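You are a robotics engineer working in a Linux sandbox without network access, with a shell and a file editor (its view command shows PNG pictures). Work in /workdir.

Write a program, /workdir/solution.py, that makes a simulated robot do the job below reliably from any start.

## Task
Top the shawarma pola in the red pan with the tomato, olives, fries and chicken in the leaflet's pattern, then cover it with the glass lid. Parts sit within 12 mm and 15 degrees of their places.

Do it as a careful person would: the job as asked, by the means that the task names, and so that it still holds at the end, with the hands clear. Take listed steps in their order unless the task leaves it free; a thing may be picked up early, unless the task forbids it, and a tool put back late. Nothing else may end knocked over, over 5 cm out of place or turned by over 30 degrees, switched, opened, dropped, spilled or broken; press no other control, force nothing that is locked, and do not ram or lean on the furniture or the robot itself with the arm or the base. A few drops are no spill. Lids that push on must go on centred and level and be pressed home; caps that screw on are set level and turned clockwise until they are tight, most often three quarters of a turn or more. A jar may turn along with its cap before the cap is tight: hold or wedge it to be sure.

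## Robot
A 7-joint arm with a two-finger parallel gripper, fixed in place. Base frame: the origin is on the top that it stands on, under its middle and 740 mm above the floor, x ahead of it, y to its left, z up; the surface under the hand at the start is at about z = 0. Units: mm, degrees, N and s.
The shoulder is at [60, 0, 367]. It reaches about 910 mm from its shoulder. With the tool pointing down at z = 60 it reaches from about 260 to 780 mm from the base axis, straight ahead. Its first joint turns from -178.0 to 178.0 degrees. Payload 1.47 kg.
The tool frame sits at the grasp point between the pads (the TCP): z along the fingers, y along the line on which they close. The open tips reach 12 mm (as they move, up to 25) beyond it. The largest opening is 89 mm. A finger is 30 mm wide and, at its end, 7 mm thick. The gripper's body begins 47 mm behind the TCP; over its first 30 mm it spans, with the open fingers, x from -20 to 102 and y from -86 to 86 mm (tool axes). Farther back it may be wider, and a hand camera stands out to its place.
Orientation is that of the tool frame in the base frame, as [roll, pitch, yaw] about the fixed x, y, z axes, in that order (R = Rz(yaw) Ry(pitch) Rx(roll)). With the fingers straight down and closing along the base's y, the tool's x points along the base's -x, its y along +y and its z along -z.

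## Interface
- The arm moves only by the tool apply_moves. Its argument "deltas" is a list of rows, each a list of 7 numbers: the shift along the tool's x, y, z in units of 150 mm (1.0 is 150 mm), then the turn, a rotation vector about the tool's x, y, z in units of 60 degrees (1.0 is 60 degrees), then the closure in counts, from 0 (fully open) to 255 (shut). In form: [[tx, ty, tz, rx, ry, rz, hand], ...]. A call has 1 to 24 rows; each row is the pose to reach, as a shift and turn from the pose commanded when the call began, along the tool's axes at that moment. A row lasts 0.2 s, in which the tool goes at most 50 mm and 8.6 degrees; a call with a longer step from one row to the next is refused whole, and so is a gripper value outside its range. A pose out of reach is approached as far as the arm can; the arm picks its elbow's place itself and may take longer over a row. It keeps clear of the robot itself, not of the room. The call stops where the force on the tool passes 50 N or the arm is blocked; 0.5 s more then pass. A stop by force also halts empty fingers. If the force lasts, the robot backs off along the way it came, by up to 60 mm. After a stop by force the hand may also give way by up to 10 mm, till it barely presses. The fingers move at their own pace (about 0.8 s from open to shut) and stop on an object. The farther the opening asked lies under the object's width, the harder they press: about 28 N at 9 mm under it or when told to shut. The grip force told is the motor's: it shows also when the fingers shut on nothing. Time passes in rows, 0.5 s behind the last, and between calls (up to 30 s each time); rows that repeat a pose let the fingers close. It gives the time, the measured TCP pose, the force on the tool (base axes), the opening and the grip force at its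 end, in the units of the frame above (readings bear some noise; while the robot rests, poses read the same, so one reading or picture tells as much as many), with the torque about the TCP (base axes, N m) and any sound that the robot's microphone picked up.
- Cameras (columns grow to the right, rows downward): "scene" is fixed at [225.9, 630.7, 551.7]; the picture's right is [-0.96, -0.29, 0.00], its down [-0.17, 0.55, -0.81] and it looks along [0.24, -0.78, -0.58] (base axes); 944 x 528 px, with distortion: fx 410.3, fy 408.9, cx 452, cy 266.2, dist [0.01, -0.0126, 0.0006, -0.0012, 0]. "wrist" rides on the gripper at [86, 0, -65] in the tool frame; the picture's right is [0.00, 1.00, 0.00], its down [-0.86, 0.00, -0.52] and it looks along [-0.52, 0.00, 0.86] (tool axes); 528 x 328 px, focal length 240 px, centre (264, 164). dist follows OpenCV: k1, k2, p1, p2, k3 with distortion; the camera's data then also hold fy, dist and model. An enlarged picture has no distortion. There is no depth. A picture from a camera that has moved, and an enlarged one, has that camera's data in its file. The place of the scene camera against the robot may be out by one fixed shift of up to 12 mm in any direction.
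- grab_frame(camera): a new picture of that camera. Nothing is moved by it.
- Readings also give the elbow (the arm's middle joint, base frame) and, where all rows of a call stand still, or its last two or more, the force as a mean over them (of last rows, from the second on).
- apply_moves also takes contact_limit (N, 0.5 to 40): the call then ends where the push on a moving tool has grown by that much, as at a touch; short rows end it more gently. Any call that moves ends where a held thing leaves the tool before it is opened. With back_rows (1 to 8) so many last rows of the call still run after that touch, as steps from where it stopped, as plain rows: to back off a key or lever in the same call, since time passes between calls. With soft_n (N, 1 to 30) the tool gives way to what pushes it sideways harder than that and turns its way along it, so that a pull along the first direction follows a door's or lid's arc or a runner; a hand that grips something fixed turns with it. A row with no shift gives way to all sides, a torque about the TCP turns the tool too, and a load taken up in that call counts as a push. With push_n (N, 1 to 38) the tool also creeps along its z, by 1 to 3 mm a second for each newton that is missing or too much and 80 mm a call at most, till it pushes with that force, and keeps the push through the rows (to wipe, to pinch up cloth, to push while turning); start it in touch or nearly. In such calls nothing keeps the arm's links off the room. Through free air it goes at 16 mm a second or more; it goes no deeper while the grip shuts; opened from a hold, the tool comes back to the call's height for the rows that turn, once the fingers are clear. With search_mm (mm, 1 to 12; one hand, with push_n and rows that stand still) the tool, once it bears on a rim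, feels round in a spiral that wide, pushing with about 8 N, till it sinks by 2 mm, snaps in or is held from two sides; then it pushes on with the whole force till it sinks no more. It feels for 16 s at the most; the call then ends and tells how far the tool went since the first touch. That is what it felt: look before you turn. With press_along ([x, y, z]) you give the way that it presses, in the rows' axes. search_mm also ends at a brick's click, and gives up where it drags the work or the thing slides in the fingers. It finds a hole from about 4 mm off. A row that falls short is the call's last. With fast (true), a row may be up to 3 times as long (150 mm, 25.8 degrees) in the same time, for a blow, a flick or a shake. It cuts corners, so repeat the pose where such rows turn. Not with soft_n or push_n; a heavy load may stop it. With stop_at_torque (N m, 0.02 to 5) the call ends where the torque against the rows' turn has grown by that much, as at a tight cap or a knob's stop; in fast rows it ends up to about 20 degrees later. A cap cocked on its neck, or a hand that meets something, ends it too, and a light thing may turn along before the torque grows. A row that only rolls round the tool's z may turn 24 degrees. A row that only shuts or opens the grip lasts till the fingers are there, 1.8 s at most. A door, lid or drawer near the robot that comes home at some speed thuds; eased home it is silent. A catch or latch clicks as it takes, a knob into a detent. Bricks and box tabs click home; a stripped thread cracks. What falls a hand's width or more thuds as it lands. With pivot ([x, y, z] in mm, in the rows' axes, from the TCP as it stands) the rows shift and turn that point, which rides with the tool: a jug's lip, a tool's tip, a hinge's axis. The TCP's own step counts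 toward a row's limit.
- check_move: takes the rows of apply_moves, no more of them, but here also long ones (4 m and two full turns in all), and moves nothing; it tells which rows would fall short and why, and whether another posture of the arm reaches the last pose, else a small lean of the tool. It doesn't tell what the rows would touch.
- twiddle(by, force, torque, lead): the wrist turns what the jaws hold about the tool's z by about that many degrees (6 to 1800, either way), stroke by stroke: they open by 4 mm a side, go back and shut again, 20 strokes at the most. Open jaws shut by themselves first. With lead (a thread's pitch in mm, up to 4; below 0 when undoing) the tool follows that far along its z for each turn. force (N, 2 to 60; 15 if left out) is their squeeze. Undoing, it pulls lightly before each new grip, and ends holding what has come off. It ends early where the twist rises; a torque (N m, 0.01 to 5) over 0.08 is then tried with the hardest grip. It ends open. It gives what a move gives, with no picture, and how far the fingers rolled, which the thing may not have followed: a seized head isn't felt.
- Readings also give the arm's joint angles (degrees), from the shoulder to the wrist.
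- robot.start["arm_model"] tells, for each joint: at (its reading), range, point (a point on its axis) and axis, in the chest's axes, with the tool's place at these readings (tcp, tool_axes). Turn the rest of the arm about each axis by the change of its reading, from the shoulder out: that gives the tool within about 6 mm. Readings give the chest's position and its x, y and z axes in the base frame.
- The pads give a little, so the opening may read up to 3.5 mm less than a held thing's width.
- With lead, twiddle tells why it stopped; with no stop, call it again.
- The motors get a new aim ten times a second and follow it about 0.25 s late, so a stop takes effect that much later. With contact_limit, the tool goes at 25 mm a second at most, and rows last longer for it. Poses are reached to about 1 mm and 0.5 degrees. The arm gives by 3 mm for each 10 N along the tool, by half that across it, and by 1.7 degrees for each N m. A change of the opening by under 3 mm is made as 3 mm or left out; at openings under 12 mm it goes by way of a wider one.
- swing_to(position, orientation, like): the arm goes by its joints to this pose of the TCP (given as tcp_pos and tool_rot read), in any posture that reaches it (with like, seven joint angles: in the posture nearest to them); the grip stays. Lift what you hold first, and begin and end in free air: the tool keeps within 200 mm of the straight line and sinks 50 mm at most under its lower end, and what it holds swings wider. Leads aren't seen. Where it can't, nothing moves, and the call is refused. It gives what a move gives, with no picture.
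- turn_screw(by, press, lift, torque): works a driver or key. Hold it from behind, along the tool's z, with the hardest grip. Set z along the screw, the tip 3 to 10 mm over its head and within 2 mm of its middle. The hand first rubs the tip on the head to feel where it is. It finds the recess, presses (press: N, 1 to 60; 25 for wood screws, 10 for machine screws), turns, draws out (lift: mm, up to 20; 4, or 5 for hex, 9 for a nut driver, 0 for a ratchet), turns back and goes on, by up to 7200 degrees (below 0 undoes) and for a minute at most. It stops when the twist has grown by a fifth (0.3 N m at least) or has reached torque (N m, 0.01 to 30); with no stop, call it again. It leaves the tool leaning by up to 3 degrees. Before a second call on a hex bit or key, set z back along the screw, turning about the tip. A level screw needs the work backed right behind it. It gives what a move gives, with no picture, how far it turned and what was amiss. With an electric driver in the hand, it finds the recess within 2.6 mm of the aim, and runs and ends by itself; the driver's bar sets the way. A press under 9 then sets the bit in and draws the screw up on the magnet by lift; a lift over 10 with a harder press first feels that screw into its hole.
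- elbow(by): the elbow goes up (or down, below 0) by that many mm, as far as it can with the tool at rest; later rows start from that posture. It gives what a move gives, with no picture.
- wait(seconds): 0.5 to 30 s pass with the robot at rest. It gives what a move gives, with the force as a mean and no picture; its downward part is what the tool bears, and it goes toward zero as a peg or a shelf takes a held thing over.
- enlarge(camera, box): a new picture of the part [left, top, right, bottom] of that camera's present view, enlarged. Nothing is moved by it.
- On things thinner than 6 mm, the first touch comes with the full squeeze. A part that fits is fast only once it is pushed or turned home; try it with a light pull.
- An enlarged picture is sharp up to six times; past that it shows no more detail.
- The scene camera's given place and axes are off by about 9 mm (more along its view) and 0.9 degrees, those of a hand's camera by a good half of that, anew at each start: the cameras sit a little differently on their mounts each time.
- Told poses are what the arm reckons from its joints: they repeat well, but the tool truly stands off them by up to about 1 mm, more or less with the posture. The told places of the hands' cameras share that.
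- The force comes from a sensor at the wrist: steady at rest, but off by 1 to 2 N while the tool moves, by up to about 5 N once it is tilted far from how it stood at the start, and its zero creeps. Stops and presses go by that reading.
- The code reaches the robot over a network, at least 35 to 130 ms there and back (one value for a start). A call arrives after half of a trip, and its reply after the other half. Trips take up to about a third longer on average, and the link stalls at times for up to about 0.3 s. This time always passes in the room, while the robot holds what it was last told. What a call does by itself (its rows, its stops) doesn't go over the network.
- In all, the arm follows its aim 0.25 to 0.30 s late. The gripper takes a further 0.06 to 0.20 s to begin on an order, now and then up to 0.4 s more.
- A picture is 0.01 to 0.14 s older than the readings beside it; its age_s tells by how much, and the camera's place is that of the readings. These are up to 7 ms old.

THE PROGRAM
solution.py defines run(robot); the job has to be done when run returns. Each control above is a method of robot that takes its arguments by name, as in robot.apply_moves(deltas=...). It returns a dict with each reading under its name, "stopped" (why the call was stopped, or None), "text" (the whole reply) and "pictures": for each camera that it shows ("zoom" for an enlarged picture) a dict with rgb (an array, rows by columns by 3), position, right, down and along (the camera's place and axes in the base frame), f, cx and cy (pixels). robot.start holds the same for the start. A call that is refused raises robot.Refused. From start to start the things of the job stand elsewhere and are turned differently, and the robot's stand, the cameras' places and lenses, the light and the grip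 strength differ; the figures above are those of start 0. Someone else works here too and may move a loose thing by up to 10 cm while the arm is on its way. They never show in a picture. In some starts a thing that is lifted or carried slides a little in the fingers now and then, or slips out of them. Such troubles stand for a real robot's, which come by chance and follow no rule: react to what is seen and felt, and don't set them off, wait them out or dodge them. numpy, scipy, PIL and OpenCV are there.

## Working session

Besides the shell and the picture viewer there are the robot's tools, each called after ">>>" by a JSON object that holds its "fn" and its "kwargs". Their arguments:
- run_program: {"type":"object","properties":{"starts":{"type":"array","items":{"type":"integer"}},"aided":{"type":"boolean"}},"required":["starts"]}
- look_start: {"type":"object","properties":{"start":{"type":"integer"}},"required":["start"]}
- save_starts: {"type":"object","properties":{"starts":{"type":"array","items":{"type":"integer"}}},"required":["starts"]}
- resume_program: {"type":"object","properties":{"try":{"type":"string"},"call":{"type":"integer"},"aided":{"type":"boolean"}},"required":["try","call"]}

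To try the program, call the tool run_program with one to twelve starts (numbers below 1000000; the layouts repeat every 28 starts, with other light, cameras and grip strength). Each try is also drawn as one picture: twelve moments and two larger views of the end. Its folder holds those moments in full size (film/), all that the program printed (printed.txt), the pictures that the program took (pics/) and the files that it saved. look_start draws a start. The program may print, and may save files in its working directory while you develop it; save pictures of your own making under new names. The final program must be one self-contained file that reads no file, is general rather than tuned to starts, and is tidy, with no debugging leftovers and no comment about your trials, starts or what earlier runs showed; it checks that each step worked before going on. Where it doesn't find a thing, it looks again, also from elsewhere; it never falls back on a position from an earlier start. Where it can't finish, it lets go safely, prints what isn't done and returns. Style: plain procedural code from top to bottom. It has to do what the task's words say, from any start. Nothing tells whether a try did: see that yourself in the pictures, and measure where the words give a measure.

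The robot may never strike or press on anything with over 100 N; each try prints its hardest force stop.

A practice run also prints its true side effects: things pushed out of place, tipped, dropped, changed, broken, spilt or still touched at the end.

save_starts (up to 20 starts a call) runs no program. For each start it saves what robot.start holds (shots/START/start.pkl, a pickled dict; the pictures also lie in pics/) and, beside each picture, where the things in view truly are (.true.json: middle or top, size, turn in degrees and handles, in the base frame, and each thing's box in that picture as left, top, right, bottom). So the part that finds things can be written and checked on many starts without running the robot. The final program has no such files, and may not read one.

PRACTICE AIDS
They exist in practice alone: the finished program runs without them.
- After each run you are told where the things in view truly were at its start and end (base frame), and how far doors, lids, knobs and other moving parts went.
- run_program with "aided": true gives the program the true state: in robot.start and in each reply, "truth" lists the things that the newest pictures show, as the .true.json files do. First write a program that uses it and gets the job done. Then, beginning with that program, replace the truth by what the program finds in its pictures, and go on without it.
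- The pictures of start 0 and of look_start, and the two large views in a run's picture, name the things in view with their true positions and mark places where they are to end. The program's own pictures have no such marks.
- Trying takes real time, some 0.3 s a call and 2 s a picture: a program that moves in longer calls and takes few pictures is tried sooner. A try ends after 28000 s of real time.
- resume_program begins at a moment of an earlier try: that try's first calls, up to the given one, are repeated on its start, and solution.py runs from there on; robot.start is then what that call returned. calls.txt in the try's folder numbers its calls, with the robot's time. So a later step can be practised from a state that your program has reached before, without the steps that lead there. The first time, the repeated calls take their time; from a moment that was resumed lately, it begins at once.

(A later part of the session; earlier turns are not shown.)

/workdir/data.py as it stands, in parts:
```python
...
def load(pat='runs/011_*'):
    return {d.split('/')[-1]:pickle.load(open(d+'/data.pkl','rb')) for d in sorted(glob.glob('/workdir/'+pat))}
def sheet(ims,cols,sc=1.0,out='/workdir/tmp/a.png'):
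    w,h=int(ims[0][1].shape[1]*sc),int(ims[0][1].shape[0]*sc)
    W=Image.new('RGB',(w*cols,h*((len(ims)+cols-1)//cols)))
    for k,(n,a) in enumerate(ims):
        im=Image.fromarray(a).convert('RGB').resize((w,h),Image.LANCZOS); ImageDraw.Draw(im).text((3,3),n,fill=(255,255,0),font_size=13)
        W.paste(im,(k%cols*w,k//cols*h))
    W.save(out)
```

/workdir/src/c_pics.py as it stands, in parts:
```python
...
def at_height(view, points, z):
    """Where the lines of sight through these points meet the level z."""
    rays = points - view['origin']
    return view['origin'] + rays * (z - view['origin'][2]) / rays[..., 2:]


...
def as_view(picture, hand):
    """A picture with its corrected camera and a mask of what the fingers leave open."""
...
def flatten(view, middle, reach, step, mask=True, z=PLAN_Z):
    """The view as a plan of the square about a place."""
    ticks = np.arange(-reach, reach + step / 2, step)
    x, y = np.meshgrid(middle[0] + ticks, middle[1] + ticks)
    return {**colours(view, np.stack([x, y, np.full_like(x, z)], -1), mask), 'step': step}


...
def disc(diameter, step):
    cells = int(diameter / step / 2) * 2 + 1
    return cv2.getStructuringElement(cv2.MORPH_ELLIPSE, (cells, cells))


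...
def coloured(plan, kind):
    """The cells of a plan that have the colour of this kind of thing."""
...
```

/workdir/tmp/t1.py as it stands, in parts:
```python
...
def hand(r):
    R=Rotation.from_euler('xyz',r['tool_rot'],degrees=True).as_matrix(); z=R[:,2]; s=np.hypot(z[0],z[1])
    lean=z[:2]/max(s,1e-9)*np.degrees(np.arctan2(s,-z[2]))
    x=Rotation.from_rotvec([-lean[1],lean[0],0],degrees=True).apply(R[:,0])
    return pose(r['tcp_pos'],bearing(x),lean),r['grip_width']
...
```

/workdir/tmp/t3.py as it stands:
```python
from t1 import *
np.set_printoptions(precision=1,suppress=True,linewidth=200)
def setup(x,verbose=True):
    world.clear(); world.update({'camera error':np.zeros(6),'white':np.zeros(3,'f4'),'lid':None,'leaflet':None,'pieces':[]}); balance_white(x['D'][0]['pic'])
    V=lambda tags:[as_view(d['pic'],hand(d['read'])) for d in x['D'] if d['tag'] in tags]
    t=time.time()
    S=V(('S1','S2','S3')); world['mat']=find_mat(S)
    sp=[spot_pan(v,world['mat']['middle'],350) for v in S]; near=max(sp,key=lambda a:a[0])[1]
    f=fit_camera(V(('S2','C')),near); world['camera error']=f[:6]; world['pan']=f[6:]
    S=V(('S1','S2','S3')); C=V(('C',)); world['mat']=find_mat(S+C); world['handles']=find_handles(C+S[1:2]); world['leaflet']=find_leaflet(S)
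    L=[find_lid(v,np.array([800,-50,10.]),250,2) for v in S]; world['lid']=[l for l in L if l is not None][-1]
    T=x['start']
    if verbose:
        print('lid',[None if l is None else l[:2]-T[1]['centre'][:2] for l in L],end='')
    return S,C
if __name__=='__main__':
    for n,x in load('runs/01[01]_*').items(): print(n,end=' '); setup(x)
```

```bash
cd /workdir && cut -c1-700 runs/015_start0/printed.txt | head -18 | cut -c1-520; cd tmp; cat > sh1.py <<'EOF'
from t3 import *
V=[]; ims=[]
for n,x in load('runs/015_*').items():
    setup(x,False); C=[t for t in x['start'] if t['name'][0]=='c']
    for d in x['D']:
        if d['tag']!='Z': continue
        k=[i for i,t in enumerate(C) if np.allclose(t['centre'],d['P'])][0]; t=C[k]; c=np.array(t['centre'])
        v=as_view(d['pic'],hand(d['read'])); p=flatten(v,at_height(v,c,20),45,.25); m=ndimage.binary_opening(coloured(p,'chicken'),disc(3,.25))
        l=ndimage.label(m)[0]; m=(l==l[180,180])&m
        if m.sum()*.0625<400: continue
        e=v['origin']-c; off=np.degrees(np.arctan2(np.hypot(e[0],e[1]),e[2]))
        V.append(dict(n=n,k=k,t=t,origin=v['origin'],pts=p['points'][m&~ndimage.binary_erosion(m)],off=off))
        b=p['rgb'].astype(np.uint8); b[m&~ndimage.binary_erosion(m,iterations=2)]=(0,255,255)
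        b=cv2.warpAffine(b[::-1],cv2.getRotationMatrix2D((180,180),-t['yaw'],1),(360,360))[80:280,80:280]
        ims.append((k,off,f"{n[9:]} #{k} {off:.0f}",b))
pickle.dump(V,open('shV.pkl','wb')); print(len(V))
ims.sort(key=lambda a:a[:2]); sheet([a[2:] for a in ims],12,.7)
EOF
python3 sh1.py
```

```text
(3.8, [339.7, -89.9, 300.2], [-179.9, -0.1, -0.2], [15.9, -39.7, -30.2, 151.4, -20.5, 65.6, 0.7], [-78.9, -67.0, 621.0], [0.2, -0.4, 0.2], 88.9)
([331.0, -0.9, 130.8], [-180.0, -0.1, -89.9], [35.2, -14.4, -41.9, 168.3, -24.0, 24.4, 106.2], [52.0, -49.0, 660.9])
([331.4, -100.6, 110.9], [-179.8, 9.9, -90.0], [56.3, -7.3, -83.4, 162.3, 4.2, 22.9, 59.2], [86.0, -55.1, 658.1])
([331.0, -60.7, 120.7], [179.8, -0.3, -44.7], [37.8, -12.0, -57.9, 166.8, -29.0, 22.0, 52.3], [60.9, -56.0, 659.1])
([401.6, -80.4, 109.9], [-179.9, 15.0, -40.1], [39.6, 22.6, -53.9, 139.5, 34.8, 46.9, -2.7], [196.0, 57.1, 626.0])
([300.9, -0.1, 130.6], [179.9, -0.2, -0.1], [36.1, -23.2, -48.2, 173.1, -38.7, 28.2, 25.6], [16.0, -80.9, 650.0])
([399.8, 19.0, 110.3], [-179.9, 20.0, 0.1], [53.9, 23.7, -50.0, 136.6, 24.7, 51.4, -16.4], [179.9, 96.9, 621.9])
STOP None [280. -30. 150.   0.  10.   0.] [ 2.872e+02 -2.720e+01  1.480e+02 -3.000e-01  8.200e+00  1.000e-01] ["out of reach, approached as far as the arm can: row 2 (row 2: the arm would meet the robot's body; short by 9.0 mm and 2.0 degrees)", "joints allow a turn about the tool's z of: [150.0, -210.0]"]
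([287.2, -27.2, 148.0], [-179.9, -8.2, -0.3], [21.3, -40.7, -51.2, 180.0, -56.6, 33.1, 25.9], [-79.9, -97.8, 611.0])
([399.3, 131.0, 109.1], [179.8, 15.2, 45.2], [66.3, 19.9, -41.1, 138.1, 11.5, 41.7, -29.5], [147.1, 112.0, 629.0])
([319.4, 59.9, 119.8], [-179.9, -0.1, 60.3], [54.0, -12.6, -48.7, 169.2, -26.4, 21.2, -29.6], [73.8, -46.9, 660.9])
([298.8, 160.9, 109.1], [-180.0, 10.3, 90.5], [71.5, 0.3, -34.7, 160.2, -18.2, 26.8, -37.0], [103.0, 33.0, 660.1])
([299.8, -20.0, 129.8], [-180.0, -4.9, 90.2], [39.8, -28.2, -63.3, 172.0, -43.0, 30.6, -71.2], [-0.1, -111.0, 636.0])
([319.1, 110.1, 129.7], [-179.7, 0.1, 135.4], [75.9, -15.5, -60.8, 165.4, -32.6, 26.2, -89.5], [91.2, -62.9, 656.0])
([420.0, 1.2, 129.9], [-179.7, 0.0, 160.4], [102.3, -16.6, -106.9, 149.9, -34.1, 29.6, -135.2], [129.9, -85.0, 643.9])
([399.5, 101.1, 128.9], [-179.8, 0.3, 100.2], [127.2, -8.6, -113.6, 152.2, -19.1, 25.7, -69.6], [137.0, -23.0, 654.1])
{'stopped': None, 'text': "would fall short: row 2, 3 (row 2: the arm would meet the robot's body; short by 58.0 mm and 0.0 degrees; another posture of the arm reaches the last pose)", 'would fall short': "row 2, 3 (row 2: the arm would meet the robot's body; short by 58.0 mm and 0.0 degrees; another posture of the arm reaches the last pose)", 'truth': [{'name': 'red nonstick pan', 'centre': [553.0, -45.0, 38.0], 'size': [249.0, 316.0, 55.0], 'yaw': -180.0, 'tilt': 0, 'foot_top_z': [10.0, 65.0]}, {'name': 'glass li
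{'stopped': None, 'text': 'every row is in reach', 'every row is in reach': '', 'truth': [{'name': 'red nonstick pan', 'centre': [553.0, -45.0, 38.0], 'size': [249.0, 316.0, 55.0], 'yaw': -180.0, 'tilt': 0, 'foot_top_z': [10.0, 65.0]}, {'name': 'glass lid', 'centre': [843.0, -108.0, 40.0], 'size': [249.0, 249.0, 60.0], 'yaw': 91.0, 'tilt': 0, 'foot_top_z': [10.0, 70.0]}, {'name': 'french fry', 'centre': [290.0, -327.0, 6.0], 'size': [64.0, 12.0, 12.0], 'yaw': 123.0, 'tilt': 0, 'foot_top_z': [0.0, 12.0]}, {'name': '
53
```

View /workdir/tmp/a.png

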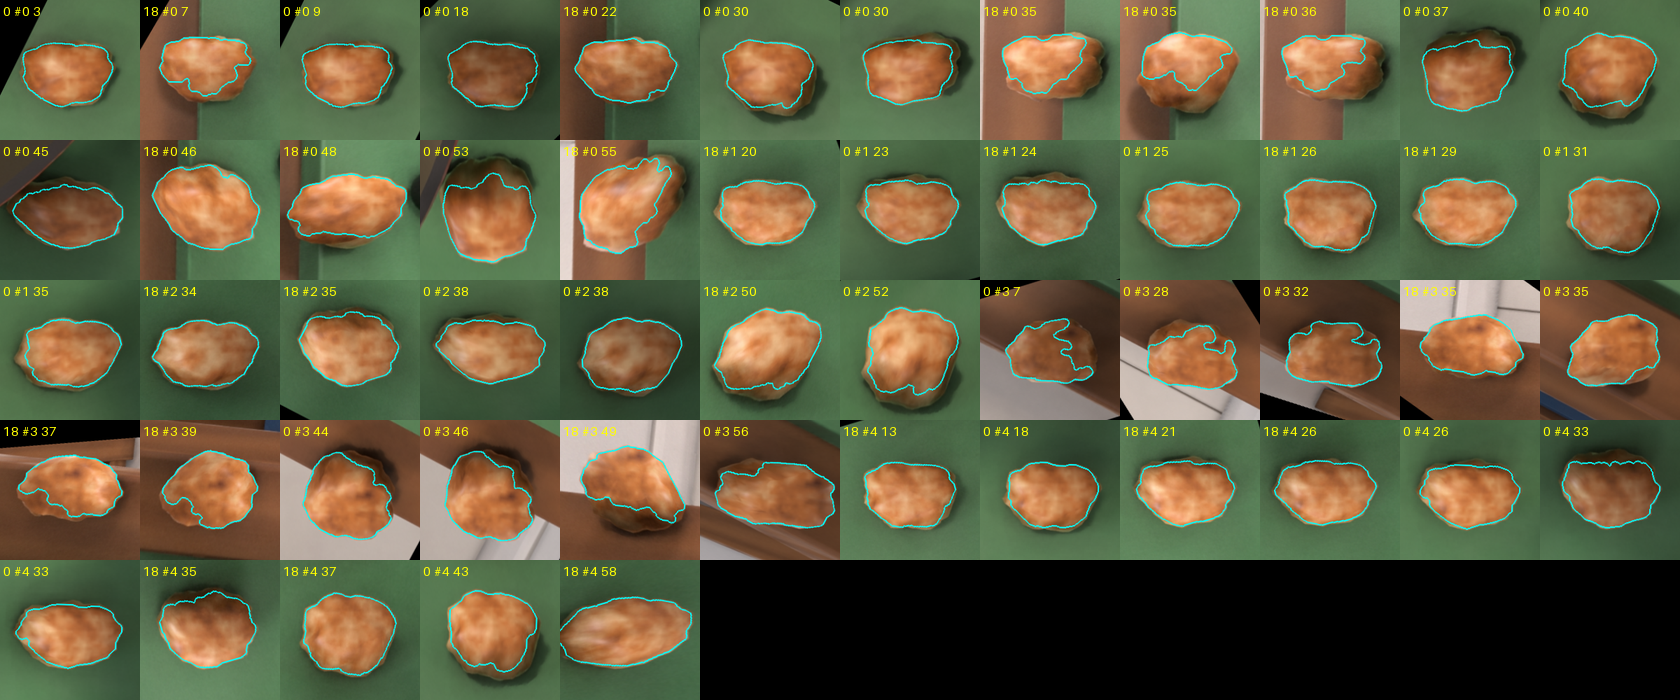

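```bash
cd /workdir && ls -la . src tmp | head -120 && cat src/a_const.py
```

```text
.:
total 56
drwxr-xr-x  8 agent agent 4096 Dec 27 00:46 .
drwxr-xr-x 22 root  root  4096 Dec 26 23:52 ..
-rw-r--r--  1 agent agent 1986 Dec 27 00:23 core.py
-rw-r--r--  1 agent agent  607 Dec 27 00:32 data.py
-rw-r--r--  1 agent agent 2021 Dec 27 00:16 lib0.py
-rw-r--r--  1 agent agent  566 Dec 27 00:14 mont.py
drwxr-xr-x  2 agent agent 4096 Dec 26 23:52 pics
drwxr-xr-x 28 agent agent 4096 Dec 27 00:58 runs
drwxr-xr-x 30 agent agent 4096 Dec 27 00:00 shots
-rw-r--r--  1 agent agent 4053 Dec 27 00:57 solution.py
drwxr-xr-x  2 agent agent 4096 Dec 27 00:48 src
drwxr-xr-x  3 agent agent 4096 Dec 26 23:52 start0
drwxr-xr-x  2 agent agent 4096 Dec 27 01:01 tmp

src:
total 36
drwxr-xr-x 2 agent agent 4096 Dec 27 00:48 .
drwxr-xr-x 8 agent agent 4096 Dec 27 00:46 ..
-rw-r--r-- 1 agent agent 4921 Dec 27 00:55 a_const.py
-rw-r--r-- 1 agent agent 6969 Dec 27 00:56 c_pics.py
-rw-r--r-- 1 agent agent 7818 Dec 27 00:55 d_scene.py
-rw-r--r-- 1 agent agent 3502 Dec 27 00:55 e_pieces.py

tmp:
total 108564
drwxr-xr-x 2 agent agent     4096 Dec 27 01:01 .
drwxr-xr-x 8 agent agent     4096 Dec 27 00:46 ..
-rw-r--r-- 1 agent agent     3664 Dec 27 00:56 T-101.pkl
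-rw-r--r-- 1 agent agent     3664 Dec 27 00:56 T-110.pkl
-rw-r--r-- 1 agent agent     3664 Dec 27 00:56 T-111.pkl
-rw-r--r-- 1 agent agent     3664 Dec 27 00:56 T0-11.pkl
-rw-r--r-- 1 agent agent     3664 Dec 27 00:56 T001.pkl
-rw-r--r-- 1 agent agent     3664 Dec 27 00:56 T010.pkl
-rw-r--r-- 1 agent agent  1278947 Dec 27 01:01 a.png
-rw-r--r-- 1 agent agent     2230 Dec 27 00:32 cal.py
-rw-r--r-- 1 agent agent     1750 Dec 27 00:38 cal2.py
-rw-r--r-- 1 agent agent 88707623 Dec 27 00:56 chV.pkl
-rw-r--r-- 1 agent agent     1048 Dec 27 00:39 chv.py
-rw-r--r-- 1 agent agent   645817 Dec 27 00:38 col.pkl
-rw-r--r-- 1 agent agent     2884 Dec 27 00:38 col.py
-rw-r--r-- 1 agent agent     1404 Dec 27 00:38 fix.pkl
-rw-r--r-- 1 agent agent      907 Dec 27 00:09 kin.py
-rw-r--r-- 1 agent agent  1367231 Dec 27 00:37 leaf.png
-rw-r--r-- 1 agent agent      618 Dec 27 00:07 leaf.py
-rw-r--r-- 1 agent agent  4115109 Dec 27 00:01 m0.png
-rw-r--r-- 1 agent agent  4054448 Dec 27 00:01 m12.png
-rw-r--r-- 1 agent agent  4100257 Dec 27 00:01 m18.png
-rw-r--r-- 1 agent agent  2671817 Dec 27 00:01 m24.png
-rw-r--r-- 1 agent agent  3635197 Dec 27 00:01 m6.png
-rw-r--r-- 1 agent agent      476 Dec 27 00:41 o1.py
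-rw-r--r-- 1 agent agent     1093 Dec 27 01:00 sh1.py
-rw-r--r-- 1 agent agent   461650 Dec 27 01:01 shV.pkl
-rw-r--r-- 1 agent agent      738 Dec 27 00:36 side.py
-rw-r--r-- 1 agent agent     1294 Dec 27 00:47 t1.py
-rw-r--r-- 1 agent agent      827 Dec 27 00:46 t2.py
-rw-r--r-- 1 agent agent     1091 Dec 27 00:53 t3.py
-rw-r--r-- 1 agent agent      565 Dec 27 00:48 t4.py
-rw-r--r-- 1 agent agent     1341 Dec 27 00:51 t5.py
-rw-r--r-- 1 agent agent      386 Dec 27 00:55 t6.py
-rw-r--r-- 1 agent agent      755 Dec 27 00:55 tex.py
-rw-r--r-- 1 agent agent     1876 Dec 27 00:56 tex2.py
-rw-r--r-- 1 agent agent      480 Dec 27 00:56 tex3.py
"""Top the pola with tomato, olives, fries and chicken as the leaflet shows, then put the lid on.

Units are mm and degrees in the base frame. A pose is [x, y, z, yaw, lean_x, lean_y]: at yaw 0 the
hand camera is on the side away from the robot, and the lean tips the fingers that way from plumb.
"""
import cv2
import numpy as np
from scipy import ndimage
from scipy.optimize import least_squares
from scipy.spatial.transform import Rotation

# Heights above the table, and sizes of the kitchenware.
MAT_Z, POLA_Z, RIM_Z = 10, 30, 65
POLA_RADIUS, PAN_RADIUS = 120.6, 124.5
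HANDLE_REACH, HANDLE_WIDTH, HANDLE_Z = 158, 72, 53
LID_HEIGHT, KNOB_WIDTH, KNOB_HEIGHT = 60, 38, 13
LEAFLET_HEIGHT, LEAFLET_DEPTH = 265, 160
TABLE_BORDER = 40  # bare table between the mat and the front edge
STAND_FRONT, STAND_SIDE, STAND_Z = 135, 140, 105

# Length, width and height of each topping, in the leaflet's order.
SIZES = {'tomato': (34, 34, 10), 'olive': (19, 19, 10), 'fry': (64, 12, 12), 'chicken': (34, 23, 16)}
# The leaflet's pattern: count, radius, first bearing from the handles' axis, turn from the radius.
PATTERN = {'tomato': (1, 0, 0, 0), 'olive': (6, 50, 30, 0), 'fry': (6, 68, 0, 0), 'chicken': (6, 88, 30, 90)}

PLAN_Z = 20       # the level onto which pictures are flattened
CARRY_Z = 108     # at this height the fingers and what they hold pass over the pan

arm = {}
world = {}


class Unfinished(Exception):
    """A step that the rest depends on could not be done."""


# ---------------------------------------------------------------- geometry

def unit(angle):
    return np.stack([np.cos(np.radians(angle)), np.sin(np.radians(angle))], -1)


def bearing(vector):
    return np.degrees(np.arctan2(vector[..., 1], vector[..., 0]))


def wrap(angle, period=360):
    return (angle + period / 2) % period - period / 2


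def length(vector):
    return np.linalg.norm(vector, axis=-1)


def rotation(order, *angles):
    """Rotation matrices for every combination of these angles about the named fixed axes."""
    combinations = np.stack(np.meshgrid(*angles, indexing='ij'), -1).reshape(-1, len(order))
    return Rotation.from_euler(order, combinations, degrees=True).as_matrix()


def pose(position, yaw=0.0, lean=(0.0, 0.0)):
    return np.array([*position, yaw, *lean], float)


def tool_axes(poses):
    none = np.zeros_like(poses[..., 0])
    lean = Rotation.from_rotvec(np.stack([poses[..., 5], -poses[..., 4], none], -1), degrees=True)
    yaw = Rotation.from_rotvec(np.stack([none, none, poses[..., 3]], -1), degrees=True)
    return (lean * yaw).as_matrix() * [1, -1, -1]


def circle(radius, z, centre=(0, 0)):
    return np.column_stack([centre + radius * unit(np.arange(0, 360, 10)), np.full(36, z)])


def lattice(*ranges, spacing):
    """Points that fill a box."""
    ticks = [np.linspace(low, high, int(np.ceil(abs(high - low) / spacing)) + 1) for low, high in ranges]
    return np.stack(np.meshgrid(*ticks), -1).reshape(-1, len(ranges))


def shape(kind):
    """Points on the outside of a topping, about its middle."""
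    half = np.array(SIZES[kind]) / 2
    if kind == 'fry':
        return lattice((-1, 1), (-1, 1), (-1, 1), spacing=2) * half
    if kind == 'chicken':
        return np.vstack([circle(np.sqrt(1 - z * z), z) for z in (-0.97, -0.75, -0.4, 0, 0.4, 0.75, 0.97)]) * half
    waist = 0.87 if kind == 'olive' else 0.97
    return np.vstack([circle(waist, -1), circle(1, -0.3), circle(1, 0.3), circle(waist, 1)]) * half


def tip_length(opening):
    """How far the fingertips reach beyond the TCP."""
    return np.sqrt(55 ** 2 - (opening / 2 - 9) ** 2) - 30


def finger_boxes(opening):
    """One finger with its linkage, as x, y and z ranges in the tool frame."""
    tip, inner = tip_length(opening), opening / 2
    return [((-15.5, 15.5), (inner, inner + 7), (tip - 14, tip)),
            ((-16, 16), (inner, inner + 14), (tip - 50, tip - 14)),
            ((-20, 20), (inner, inner + 30), (tip - 62, tip - 50)),
            ((-20, 20), (0, min(inner + 52, 88)), (tip - 85, tip - 62))]


def block(middle, yaw, half, top, rounding=0):
    """An upright box with rounded corners that stands on the table."""
    return {'middle': np.array(middle[:2], float), 'yaw': yaw, 'half': np.array(half), 'top': top,
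            'rounding': rounding}


def outside(box, points):
    """The level distance of points from a block, negative within it."""
    local = (points[..., :2] - box['middle']) @ unit(box['yaw'] + np.array([0, 90])).T
    beyond = np.abs(local) - box['half'] + box['rounding']
    return length(np.maximum(beyond, 0)) + np.minimum(beyond.max(-1), 0) - box['rounding']


def in_pan(points):
    return length(points[..., :2] - world['pan']) < PAN_RADIUS


def ground(points, margin=0):
    """The height of what lies under these points: pola, mat or table."""
    return np.where(in_pan(points), POLA_Z, np.where(outside(world['mat'], points) < margin, MAT_Z, 0))
```

```bash
cd /workdir && cat src/c_pics.py src/d_scene.py
```

```text
# ---------------------------------------------------------------- pictures

def mounted(picture, error):
    """The picture's camera, corrected by a shift and a turn of its mount."""
    axes = np.column_stack([picture['right'], picture['down'], picture['along']])
    return {'origin': picture['position'] + axes @ error[:3],
            'axes': axes @ Rotation.from_rotvec(error[3:], degrees=True).as_matrix(),
            'f': picture['f'], 'centre': np.array([picture['cx'], picture['cy']])}


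def project(view, points):
    seen = (points - view['origin']) @ view['axes']
    return seen[..., :2] / np.maximum(seen[..., 2:], 1) * view['f'] + view['centre']


def at_height(view, points, z):
    """Where the lines of sight through these points meet the level z."""
    rays = points - view['origin']
    return view['origin'] + rays * (z - view['origin'][2]) / rays[..., 2:]


def sight(view, pixels, z):
    """Where the lines of sight through these pixels meet the level z."""
    rays = np.column_stack([(pixels - view['centre']) / view['f'], np.ones(len(pixels))])
    return at_height(view, view['origin'] + rays @ view['axes'].T, z)


def fill(size, corners):
    """A mask of the convex hull of these pixels."""
    hull = cv2.convexHull(np.round(np.clip(corners, -3e4, 3e4) * 16).astype(np.int32))
    return cv2.fillConvexPoly(np.zeros(size, np.uint8), hull, 1, shift=4) > 0


def covered(view, points):
    return fill(view['rgb'].shape[:2], project(view, points))


def sample(view, image, points):
    """The values of an image of this view at points in space, zero beyond its edge."""
    pixels = project(view, points).astype(np.float32)
    return cv2.remap(image.astype(np.float32), pixels, None, cv2.INTER_LINEAR)


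def as_view(picture, hand):
    """A picture with its corrected camera and a mask of what the fingers leave open."""
    view = mounted(picture, world['camera error'])
    view.update(picture=picture, hand=hand, rgb=cv2.GaussianBlur(picture['rgb'].astype(np.float32), (0, 0), 0.7))
    view['open'] = np.ones(view['rgb'].shape[:2], bool)
    where, opening = hand
    for ranges in finger_boxes(opening):
        corners = lattice(*(np.array(ranges) + [-4, 4]), spacing=200)
        for side in (1, -1):
            view['open'] &= ~covered(view, where[:3] + corners * [1, side, 1] @ tool_axes(where).T)
    return view


def colours(view, points, mask=True):
    """The colour, hue and saturation at a grid of points, and whether each is in sight."""
    rgb = sample(view, view['rgb'], points)
    logs = np.log(rgb + 4) - world['white']
    red, yellow = logs[..., 0] - logs[..., 1], logs[..., 1] - logs[..., 2]
    return {'view': view, 'points': points, 'rgb': rgb, 'seen': sample(view, view['open'] & mask, points) > 0.99,
            'framed': sample(view, np.ones(view['open'].shape), points) > 0.99,
            'hue': np.degrees(np.arctan2(yellow, red)), 'saturation': np.hypot(red, yellow)}


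def flatten(view, middle, reach, step, mask=True, z=PLAN_Z):
    """The view as a plan of the square about a place."""
    ticks = np.arange(-reach, reach + step / 2, step)
    x, y = np.meshgrid(middle[0] + ticks, middle[1] + ticks)
    return {**colours(view, np.stack([x, y, np.full_like(x, z)], -1), mask), 'step': step}


def balance_white(picture):
    """Take the camera's colour cast from the green of the mat."""
    rgb = picture['rgb'].astype(np.float32)
    green = (rgb[..., 1] > 1.12 * rgb[..., 0]) & (rgb[..., 1] > 1.12 * rgb[..., 2])
    if green.mean() > 0.02:
        world['white'] = (np.median(np.log(rgb[green] + 4), 0) - [-0.38, 0, -0.32]).astype(np.float32)


def disc(diameter, step):
    cells = int(diameter / step / 2) * 2 + 1
    return cv2.getStructuringElement(cv2.MORPH_ELLIPSE, (cells, cells))


def strokes(span, step):
    half = int(span / step / 2)
    return [fill((2 * half + 1,) * 2, half + half * unit(np.array([angle, angle + 180]))).astype(np.uint8)
            for angle in range(0, 180, 15)]


def backdrop(plan, values, stencils):
    """The values with every peak levelled into which none of the stencils fits."""
    values = np.where(plan['framed'], values, 1e3).astype(np.float32)
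    return np.max([cv2.morphologyEx(values, cv2.MORPH_OPEN, stencil) for stencil in stencils], 0)


def patch_areas(mask, step):
    """For each cell, the area of the patch that it belongs to."""
    labels = ndimage.label(mask)[0]
    return np.bincount(labels.ravel())[labels] * step ** 2 * mask


def coloured(plan, kind):
    """The cells of a plan that have the colour of this kind of thing."""
    hue, saturation, rgb, step = plan['hue'], plan['saturation'], plan['rgb'], plan['step']
    light = rgb.max(-1)
    grey = (saturation < 0.22) | ((hue < 15) & (hue > -120) & (saturation < 0.45))
    if kind == 'mat':
        mask = (hue > 108) & (saturation > 0.25)
    elif kind == 'pola':
        mask = (hue > 40) & (hue < 108) & (saturation > 0.1) & (rgb[..., 1] > 0.7 * rgb[..., 0])
    elif kind == 'paper':
        mask = grey & (light > 80)
    elif kind == 'knob':
        mask = (grey | ((hue < 55) & (saturation < 0.35))) & (light < 215)
    elif kind == 'tomato':
        mask = (hue > -15) & (hue < 33) & (saturation > 0.6)
    elif kind == 'olive':
        dark = np.where(grey & plan['seen'], 6 - np.log(light + 4), 0)
        mask = (dark > backdrop(plan, dark, strokes(50, step)) + 0.4) & (light < 150)
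    elif kind == 'fry':
        yellow = np.where((hue > 58) & (hue < 108), saturation, 0)
        mask = (yellow > 0.45) & (yellow > backdrop(plan, yellow, [disc(30, step)]) + 0.12)
    else:
        brown = (hue > 28) & (hue < np.where(light > 245, 90, 61)) & (saturation > 0.22)
        glow = np.where(brown, rgb[..., 0] + rgb[..., 1], 0)
        mask = glow > 1.15 * backdrop(plan, glow, strokes(55, step)) + 5
    return (mask | (patch_areas(~mask, step) < 100)) & plan['seen']


def votes(plan, mask):
    """1 where a plan shows the thing, -1 where it shows something else, 0 where it shows nothing."""
    cells = np.where(plan['seen'], 2.0 * mask - 1, 0).astype(np.float32)
    return cv2.GaussianBlur(cells, (0, 0), 1)


def match(plan, evidence, body, near):
    """Slide the outline that a body would show near a place over the evidence.

    Returns the votes that it gathers (mm2), their share of its area, and its best place in the plan.
    """
    view, step, z = plan['view'], plan['step'], plan['points'][0, 0, 2]
    outline = (at_height(view, near + body, z) - at_height(view, near, z))[:, :2] / step
    half = int(np.abs(outline).max() + 3 / step) + 1
    inside = fill((2 * half + 1,) * 2, outline + half).astype(np.float32)
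    fringe = cv2.dilate(inside, disc(5, step)) - inside
    scores = cv2.filter2D(evidence, -1, inside - 0.3 * fringe, borderType=cv2.BORDER_CONSTANT)
    best = np.unravel_index(scores.argmax(), scores.shape)
    return scores[best] * step ** 2, scores[best] / (inside.sum() + 0.3 * fringe.sum()), plan['points'][best]


# ---------------------------------------------------------------- finding the kitchenware

def table_plan(views, kind, z):
    """The cells of the table at a level, and which of them have this colour in any of the views."""
    plans = [flatten(view, (560, -100), 560, 2.5, z=z) for view in views]
    return plans[0]['points'][..., :2], np.any([coloured(plan, kind) for plan in plans], 0)


def find_mat(views):
    cells, green = table_plan(views, 'mat', MAT_Z)
    cells = cells[patch_areas(ndimage.binary_opening(green, disc(8, 2.5)), 2.5) > 8000]
    if not len(cells):
        return None
    middle, size, yaw = cv2.minAreaRect(cells.astype(np.float32))
    return block(middle, yaw, np.array(size) / 2 + 1, MAT_Z)


def find_leaflet(views):
    """The two ends of the leaflet's lower edge; it stands behind the mat and faces it."""
    cells, paper = table_plan(views, 'paper', 0)
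    paper &= (outside(world['mat'], cells) > 5) & (cells[..., 1] < world['mat']['middle'][1])
    areas = patch_areas(ndimage.binary_opening(ndimage.binary_fill_holes(paper), np.ones((9, 9))), 2.5)
    if areas.max() < 15000:
        return None
    cells = cells[areas == areas.max()]
    normals = unit(np.arange(50, 130, 0.5))
    fronts = [cells[cells @ normal > (cells @ normal).max() - 10] for normal in normals]
    best = np.argmax([len(front) for front in fronts])
    normal, along = normals[best], normals[best][::-1] * [1, -1]
    ends = fronts[best] @ along
    return np.outer([ends.min() - 2, ends.max() + 2], along) + normal * ((cells @ normal).max() + 2)


def spot_pan(view, near, reach):
    """The rough middle of the pola and how much of it shows."""
    plan = flatten(view, near, reach + POLA_RADIUS, 3, z=POLA_Z)
    mask = coloured(plan, 'pola') & (outside(world['mat'], plan['points']) < 40)
    _, share, middle = match(plan, votes(plan, mask), circle(POLA_RADIUS, 0), np.append(near, POLA_Z))
    return share, middle[:2]


def pola_edge(view, middle):
    """The pixels at which the pale pola meets the pan's dark wall."""
    rays, radii = unit(np.arange(0, 360, 3)), np.arange(106, 135, 0.5)
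    points = np.dstack([middle + rays[:, None] * radii[:, None], np.full((len(rays), len(radii)), POLA_Z)])
    drop = -ndimage.gaussian_filter1d(sample(view, view['rgb'][..., 0], points), 2, axis=1, order=1)
    steepest = drop.max(1, keepdims=True)
    weights = np.maximum(drop - steepest / 2, 0) * (np.abs(radii - radii[drop.argmax(1), None]) < 4) + 1e-9
    edge = np.column_stack([middle + rays * np.average(0 * drop + radii, 1, weights)[:, None], points[:, 0, 2]])
    in_sight = (sample(view, view['open'], points).min(1) > 0.99) & (rays @ (view['origin'][:2] - middle) < 105)
    return project(view, edge[in_sight & (steepest[:, 0] > 2)])


def off_circle(view, pixels, middle):
    return length(sight(view, pixels, POLA_Z)[:, :2] - middle) - POLA_RADIUS


def find_pan(view, near):
    """The middle of the pan, or None unless the view shows enough of the pola's edge."""
    share, middle = spot_pan(view, near, 120)
    pixels = pola_edge(view, middle)
    if share < 0.3 or len(pixels) < 35:
        return None
    fit = least_squares(lambda guess: off_circle(view, pixels, guess), middle, loss='soft_l1', f_scale=0.3)
    return fit.x if np.median(np.abs(fit.fun)) < 1.5 else None


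def fit_camera(views, near):
    """The error of the camera's mount and the pan's middle that make the pola the same circle in all views."""
    edges = [pola_edge(view, spot_pan(view, near, 40)[1]) for view in views]
    if min(map(len, edges)) < 35:
        return None

    def misfit(guess):
        rings = [off_circle(mounted(view['picture'], guess[:6]), pixels, guess[6:])
                 for view, pixels in zip(views, edges)]
        return np.concatenate(rings + [guess[:3] / 5, guess[3:6] / 0.5])

    fit = least_squares(misfit, np.r_[np.zeros(6), near], loss='soft_l1', f_scale=0.3)
    return fit.x if np.percentile(np.abs(fit.fun), 80) < 1.5 else None


def find_handles(views):
    """The bearing of the axis through the pan's handles."""
    angles = np.arange(0, 180, 0.5)
    bar = lattice((HANDLE_REACH - 7, HANDLE_REACH - 3), (-20, 20), spacing=4)
    legs = lattice((133, 146), (27, 31), spacing=2)
    loop = np.vstack([bar, legs, legs * [1, -1]])
    loops = np.column_stack([np.vstack([loop, -loop]), np.full(2 * len(loop), HANDLE_Z)])
    points = np.append(world['pan'], 0) + loops @ rotation('z', angles).transpose(0, 2, 1)
    darkness = 0
    for view in views:
        shade = np.log(view['rgb'].max(-1) + 10)
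        dark = np.minimum(cv2.morphologyEx(shade, cv2.MORPH_BLACKHAT, disc(25, 1)), 0.6) * view['open']
        darkness = darkness + sample(view, dark, points).mean(1)
    darkness = ndimage.gaussian_filter1d(darkness, 2, mode='wrap')
    return angles[darkness.argmax()] if darkness.max() > 1.5 * np.median(darkness) + 0.1 else None


def find_lid(view, near, reach, step):
    """The middle of the lid's foot, near a place on its level: a knob amid glass within a metal rim."""
    plan = flatten(view, near, reach + KNOB_WIDTH, step, z=near[2] + LID_HEIGHT)
    cap = np.vstack([circle(KNOB_WIDTH / 2 - 2, 0), circle(KNOB_WIDTH / 2, -2), circle(KNOB_WIDTH / 2, -KNOB_HEIGHT)])
    dark = coloured(plan, 'knob')
    wide = ndimage.binary_opening(dark | ~plan['seen'], disc(24, step), border_value=1)
    labels, count = ndimage.label(dark & wide & (patch_areas(wide, step) < 3000))
    best, found = 0.25, None
    for label in range(1, count + 1):
        patch = labels == label
        _, share, top = match(plan, votes(plan, patch), cap, plan['points'][patch].mean(0))
        rim, glass = (colours(view, circle(radius, near[2] + 8, top[:2])[None]) for radius in (119, 85))
        if min(rim['seen'].sum(), glass['seen'].sum()) > 8 and outside(world['mat'], top) < 20:
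            share *= np.mean((rim['hue'] < 108)[rim['seen']] | (rim['saturation'] < 0.25)[rim['seen']])
            if share > best and np.mean(glass['hue'][glass['seen']] > 55) > 0.6:
                best, found = share, top - [0, 0, LID_HEIGHT]
    return found


def handle_blocks():
    return [block(world['pan'] + unit(angle) * (HANDLE_REACH - 18), angle, (18, HANDLE_WIDTH / 2), RIM_Z, 10)
            for angle in (world['handles'], world['handles'] + 180)]


def leaflet_frame():
    """The middle of the leaflet's lower edge, half that edge, and the way to the top of its back."""
    first, last = world['leaflet']
    half = (last - first) / 2
    return first + half, half, unit(bearing(half) - 90) * LEAFLET_DEPTH


def bare(view):
    """The pixels that show pola, mat or table, and not the pan's wall, the lid or the leaflet."""
    pan = world['pan']
    solids = [np.vstack([circle(PAN_RADIUS + 2, z, pan) for z in (MAT_Z + 6, RIM_Z + 2)])]
    for angle in (world['handles'], world['handles'] + 180):
        corners = lattice((120, HANDLE_REACH + 2), (-41, 41), (HANDLE_Z - 8, HANDLE_Z + 8), spacing=100)
        solids.append(np.append(pan, 0) + corners @ rotation('z', angle)[0].T)
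    solids.append(lattice((0, STAND_FRONT), (-STAND_SIDE, STAND_SIDE), (0, STAND_Z), spacing=400))
    if world['lid'] is not None:
        lid = world['lid']
        solids.append(np.vstack([circle(PAN_RADIUS + 4, lid[2] + z, lid[:2]) for z in (0, 14)]))
    if world['leaflet'] is not None:
        middle, half, back = leaflet_frame()
        rise = min(1, (view['origin'][2] - 40) / LEAFLET_HEIGHT)
        solids.append(np.array([[*(middle + side * half + up * back), up * LEAFLET_HEIGHT]
                                for side in (-1, 1) for up in (0, rise)]))
    hidden = np.any([covered(view, points) for points in solids], 0)
    pola = covered(view, circle(POLA_RADIUS - 2, POLA_Z, pan)) & covered(view, circle(POLA_RADIUS - 1, RIM_Z, pan))
    return pola | ~hidden
```

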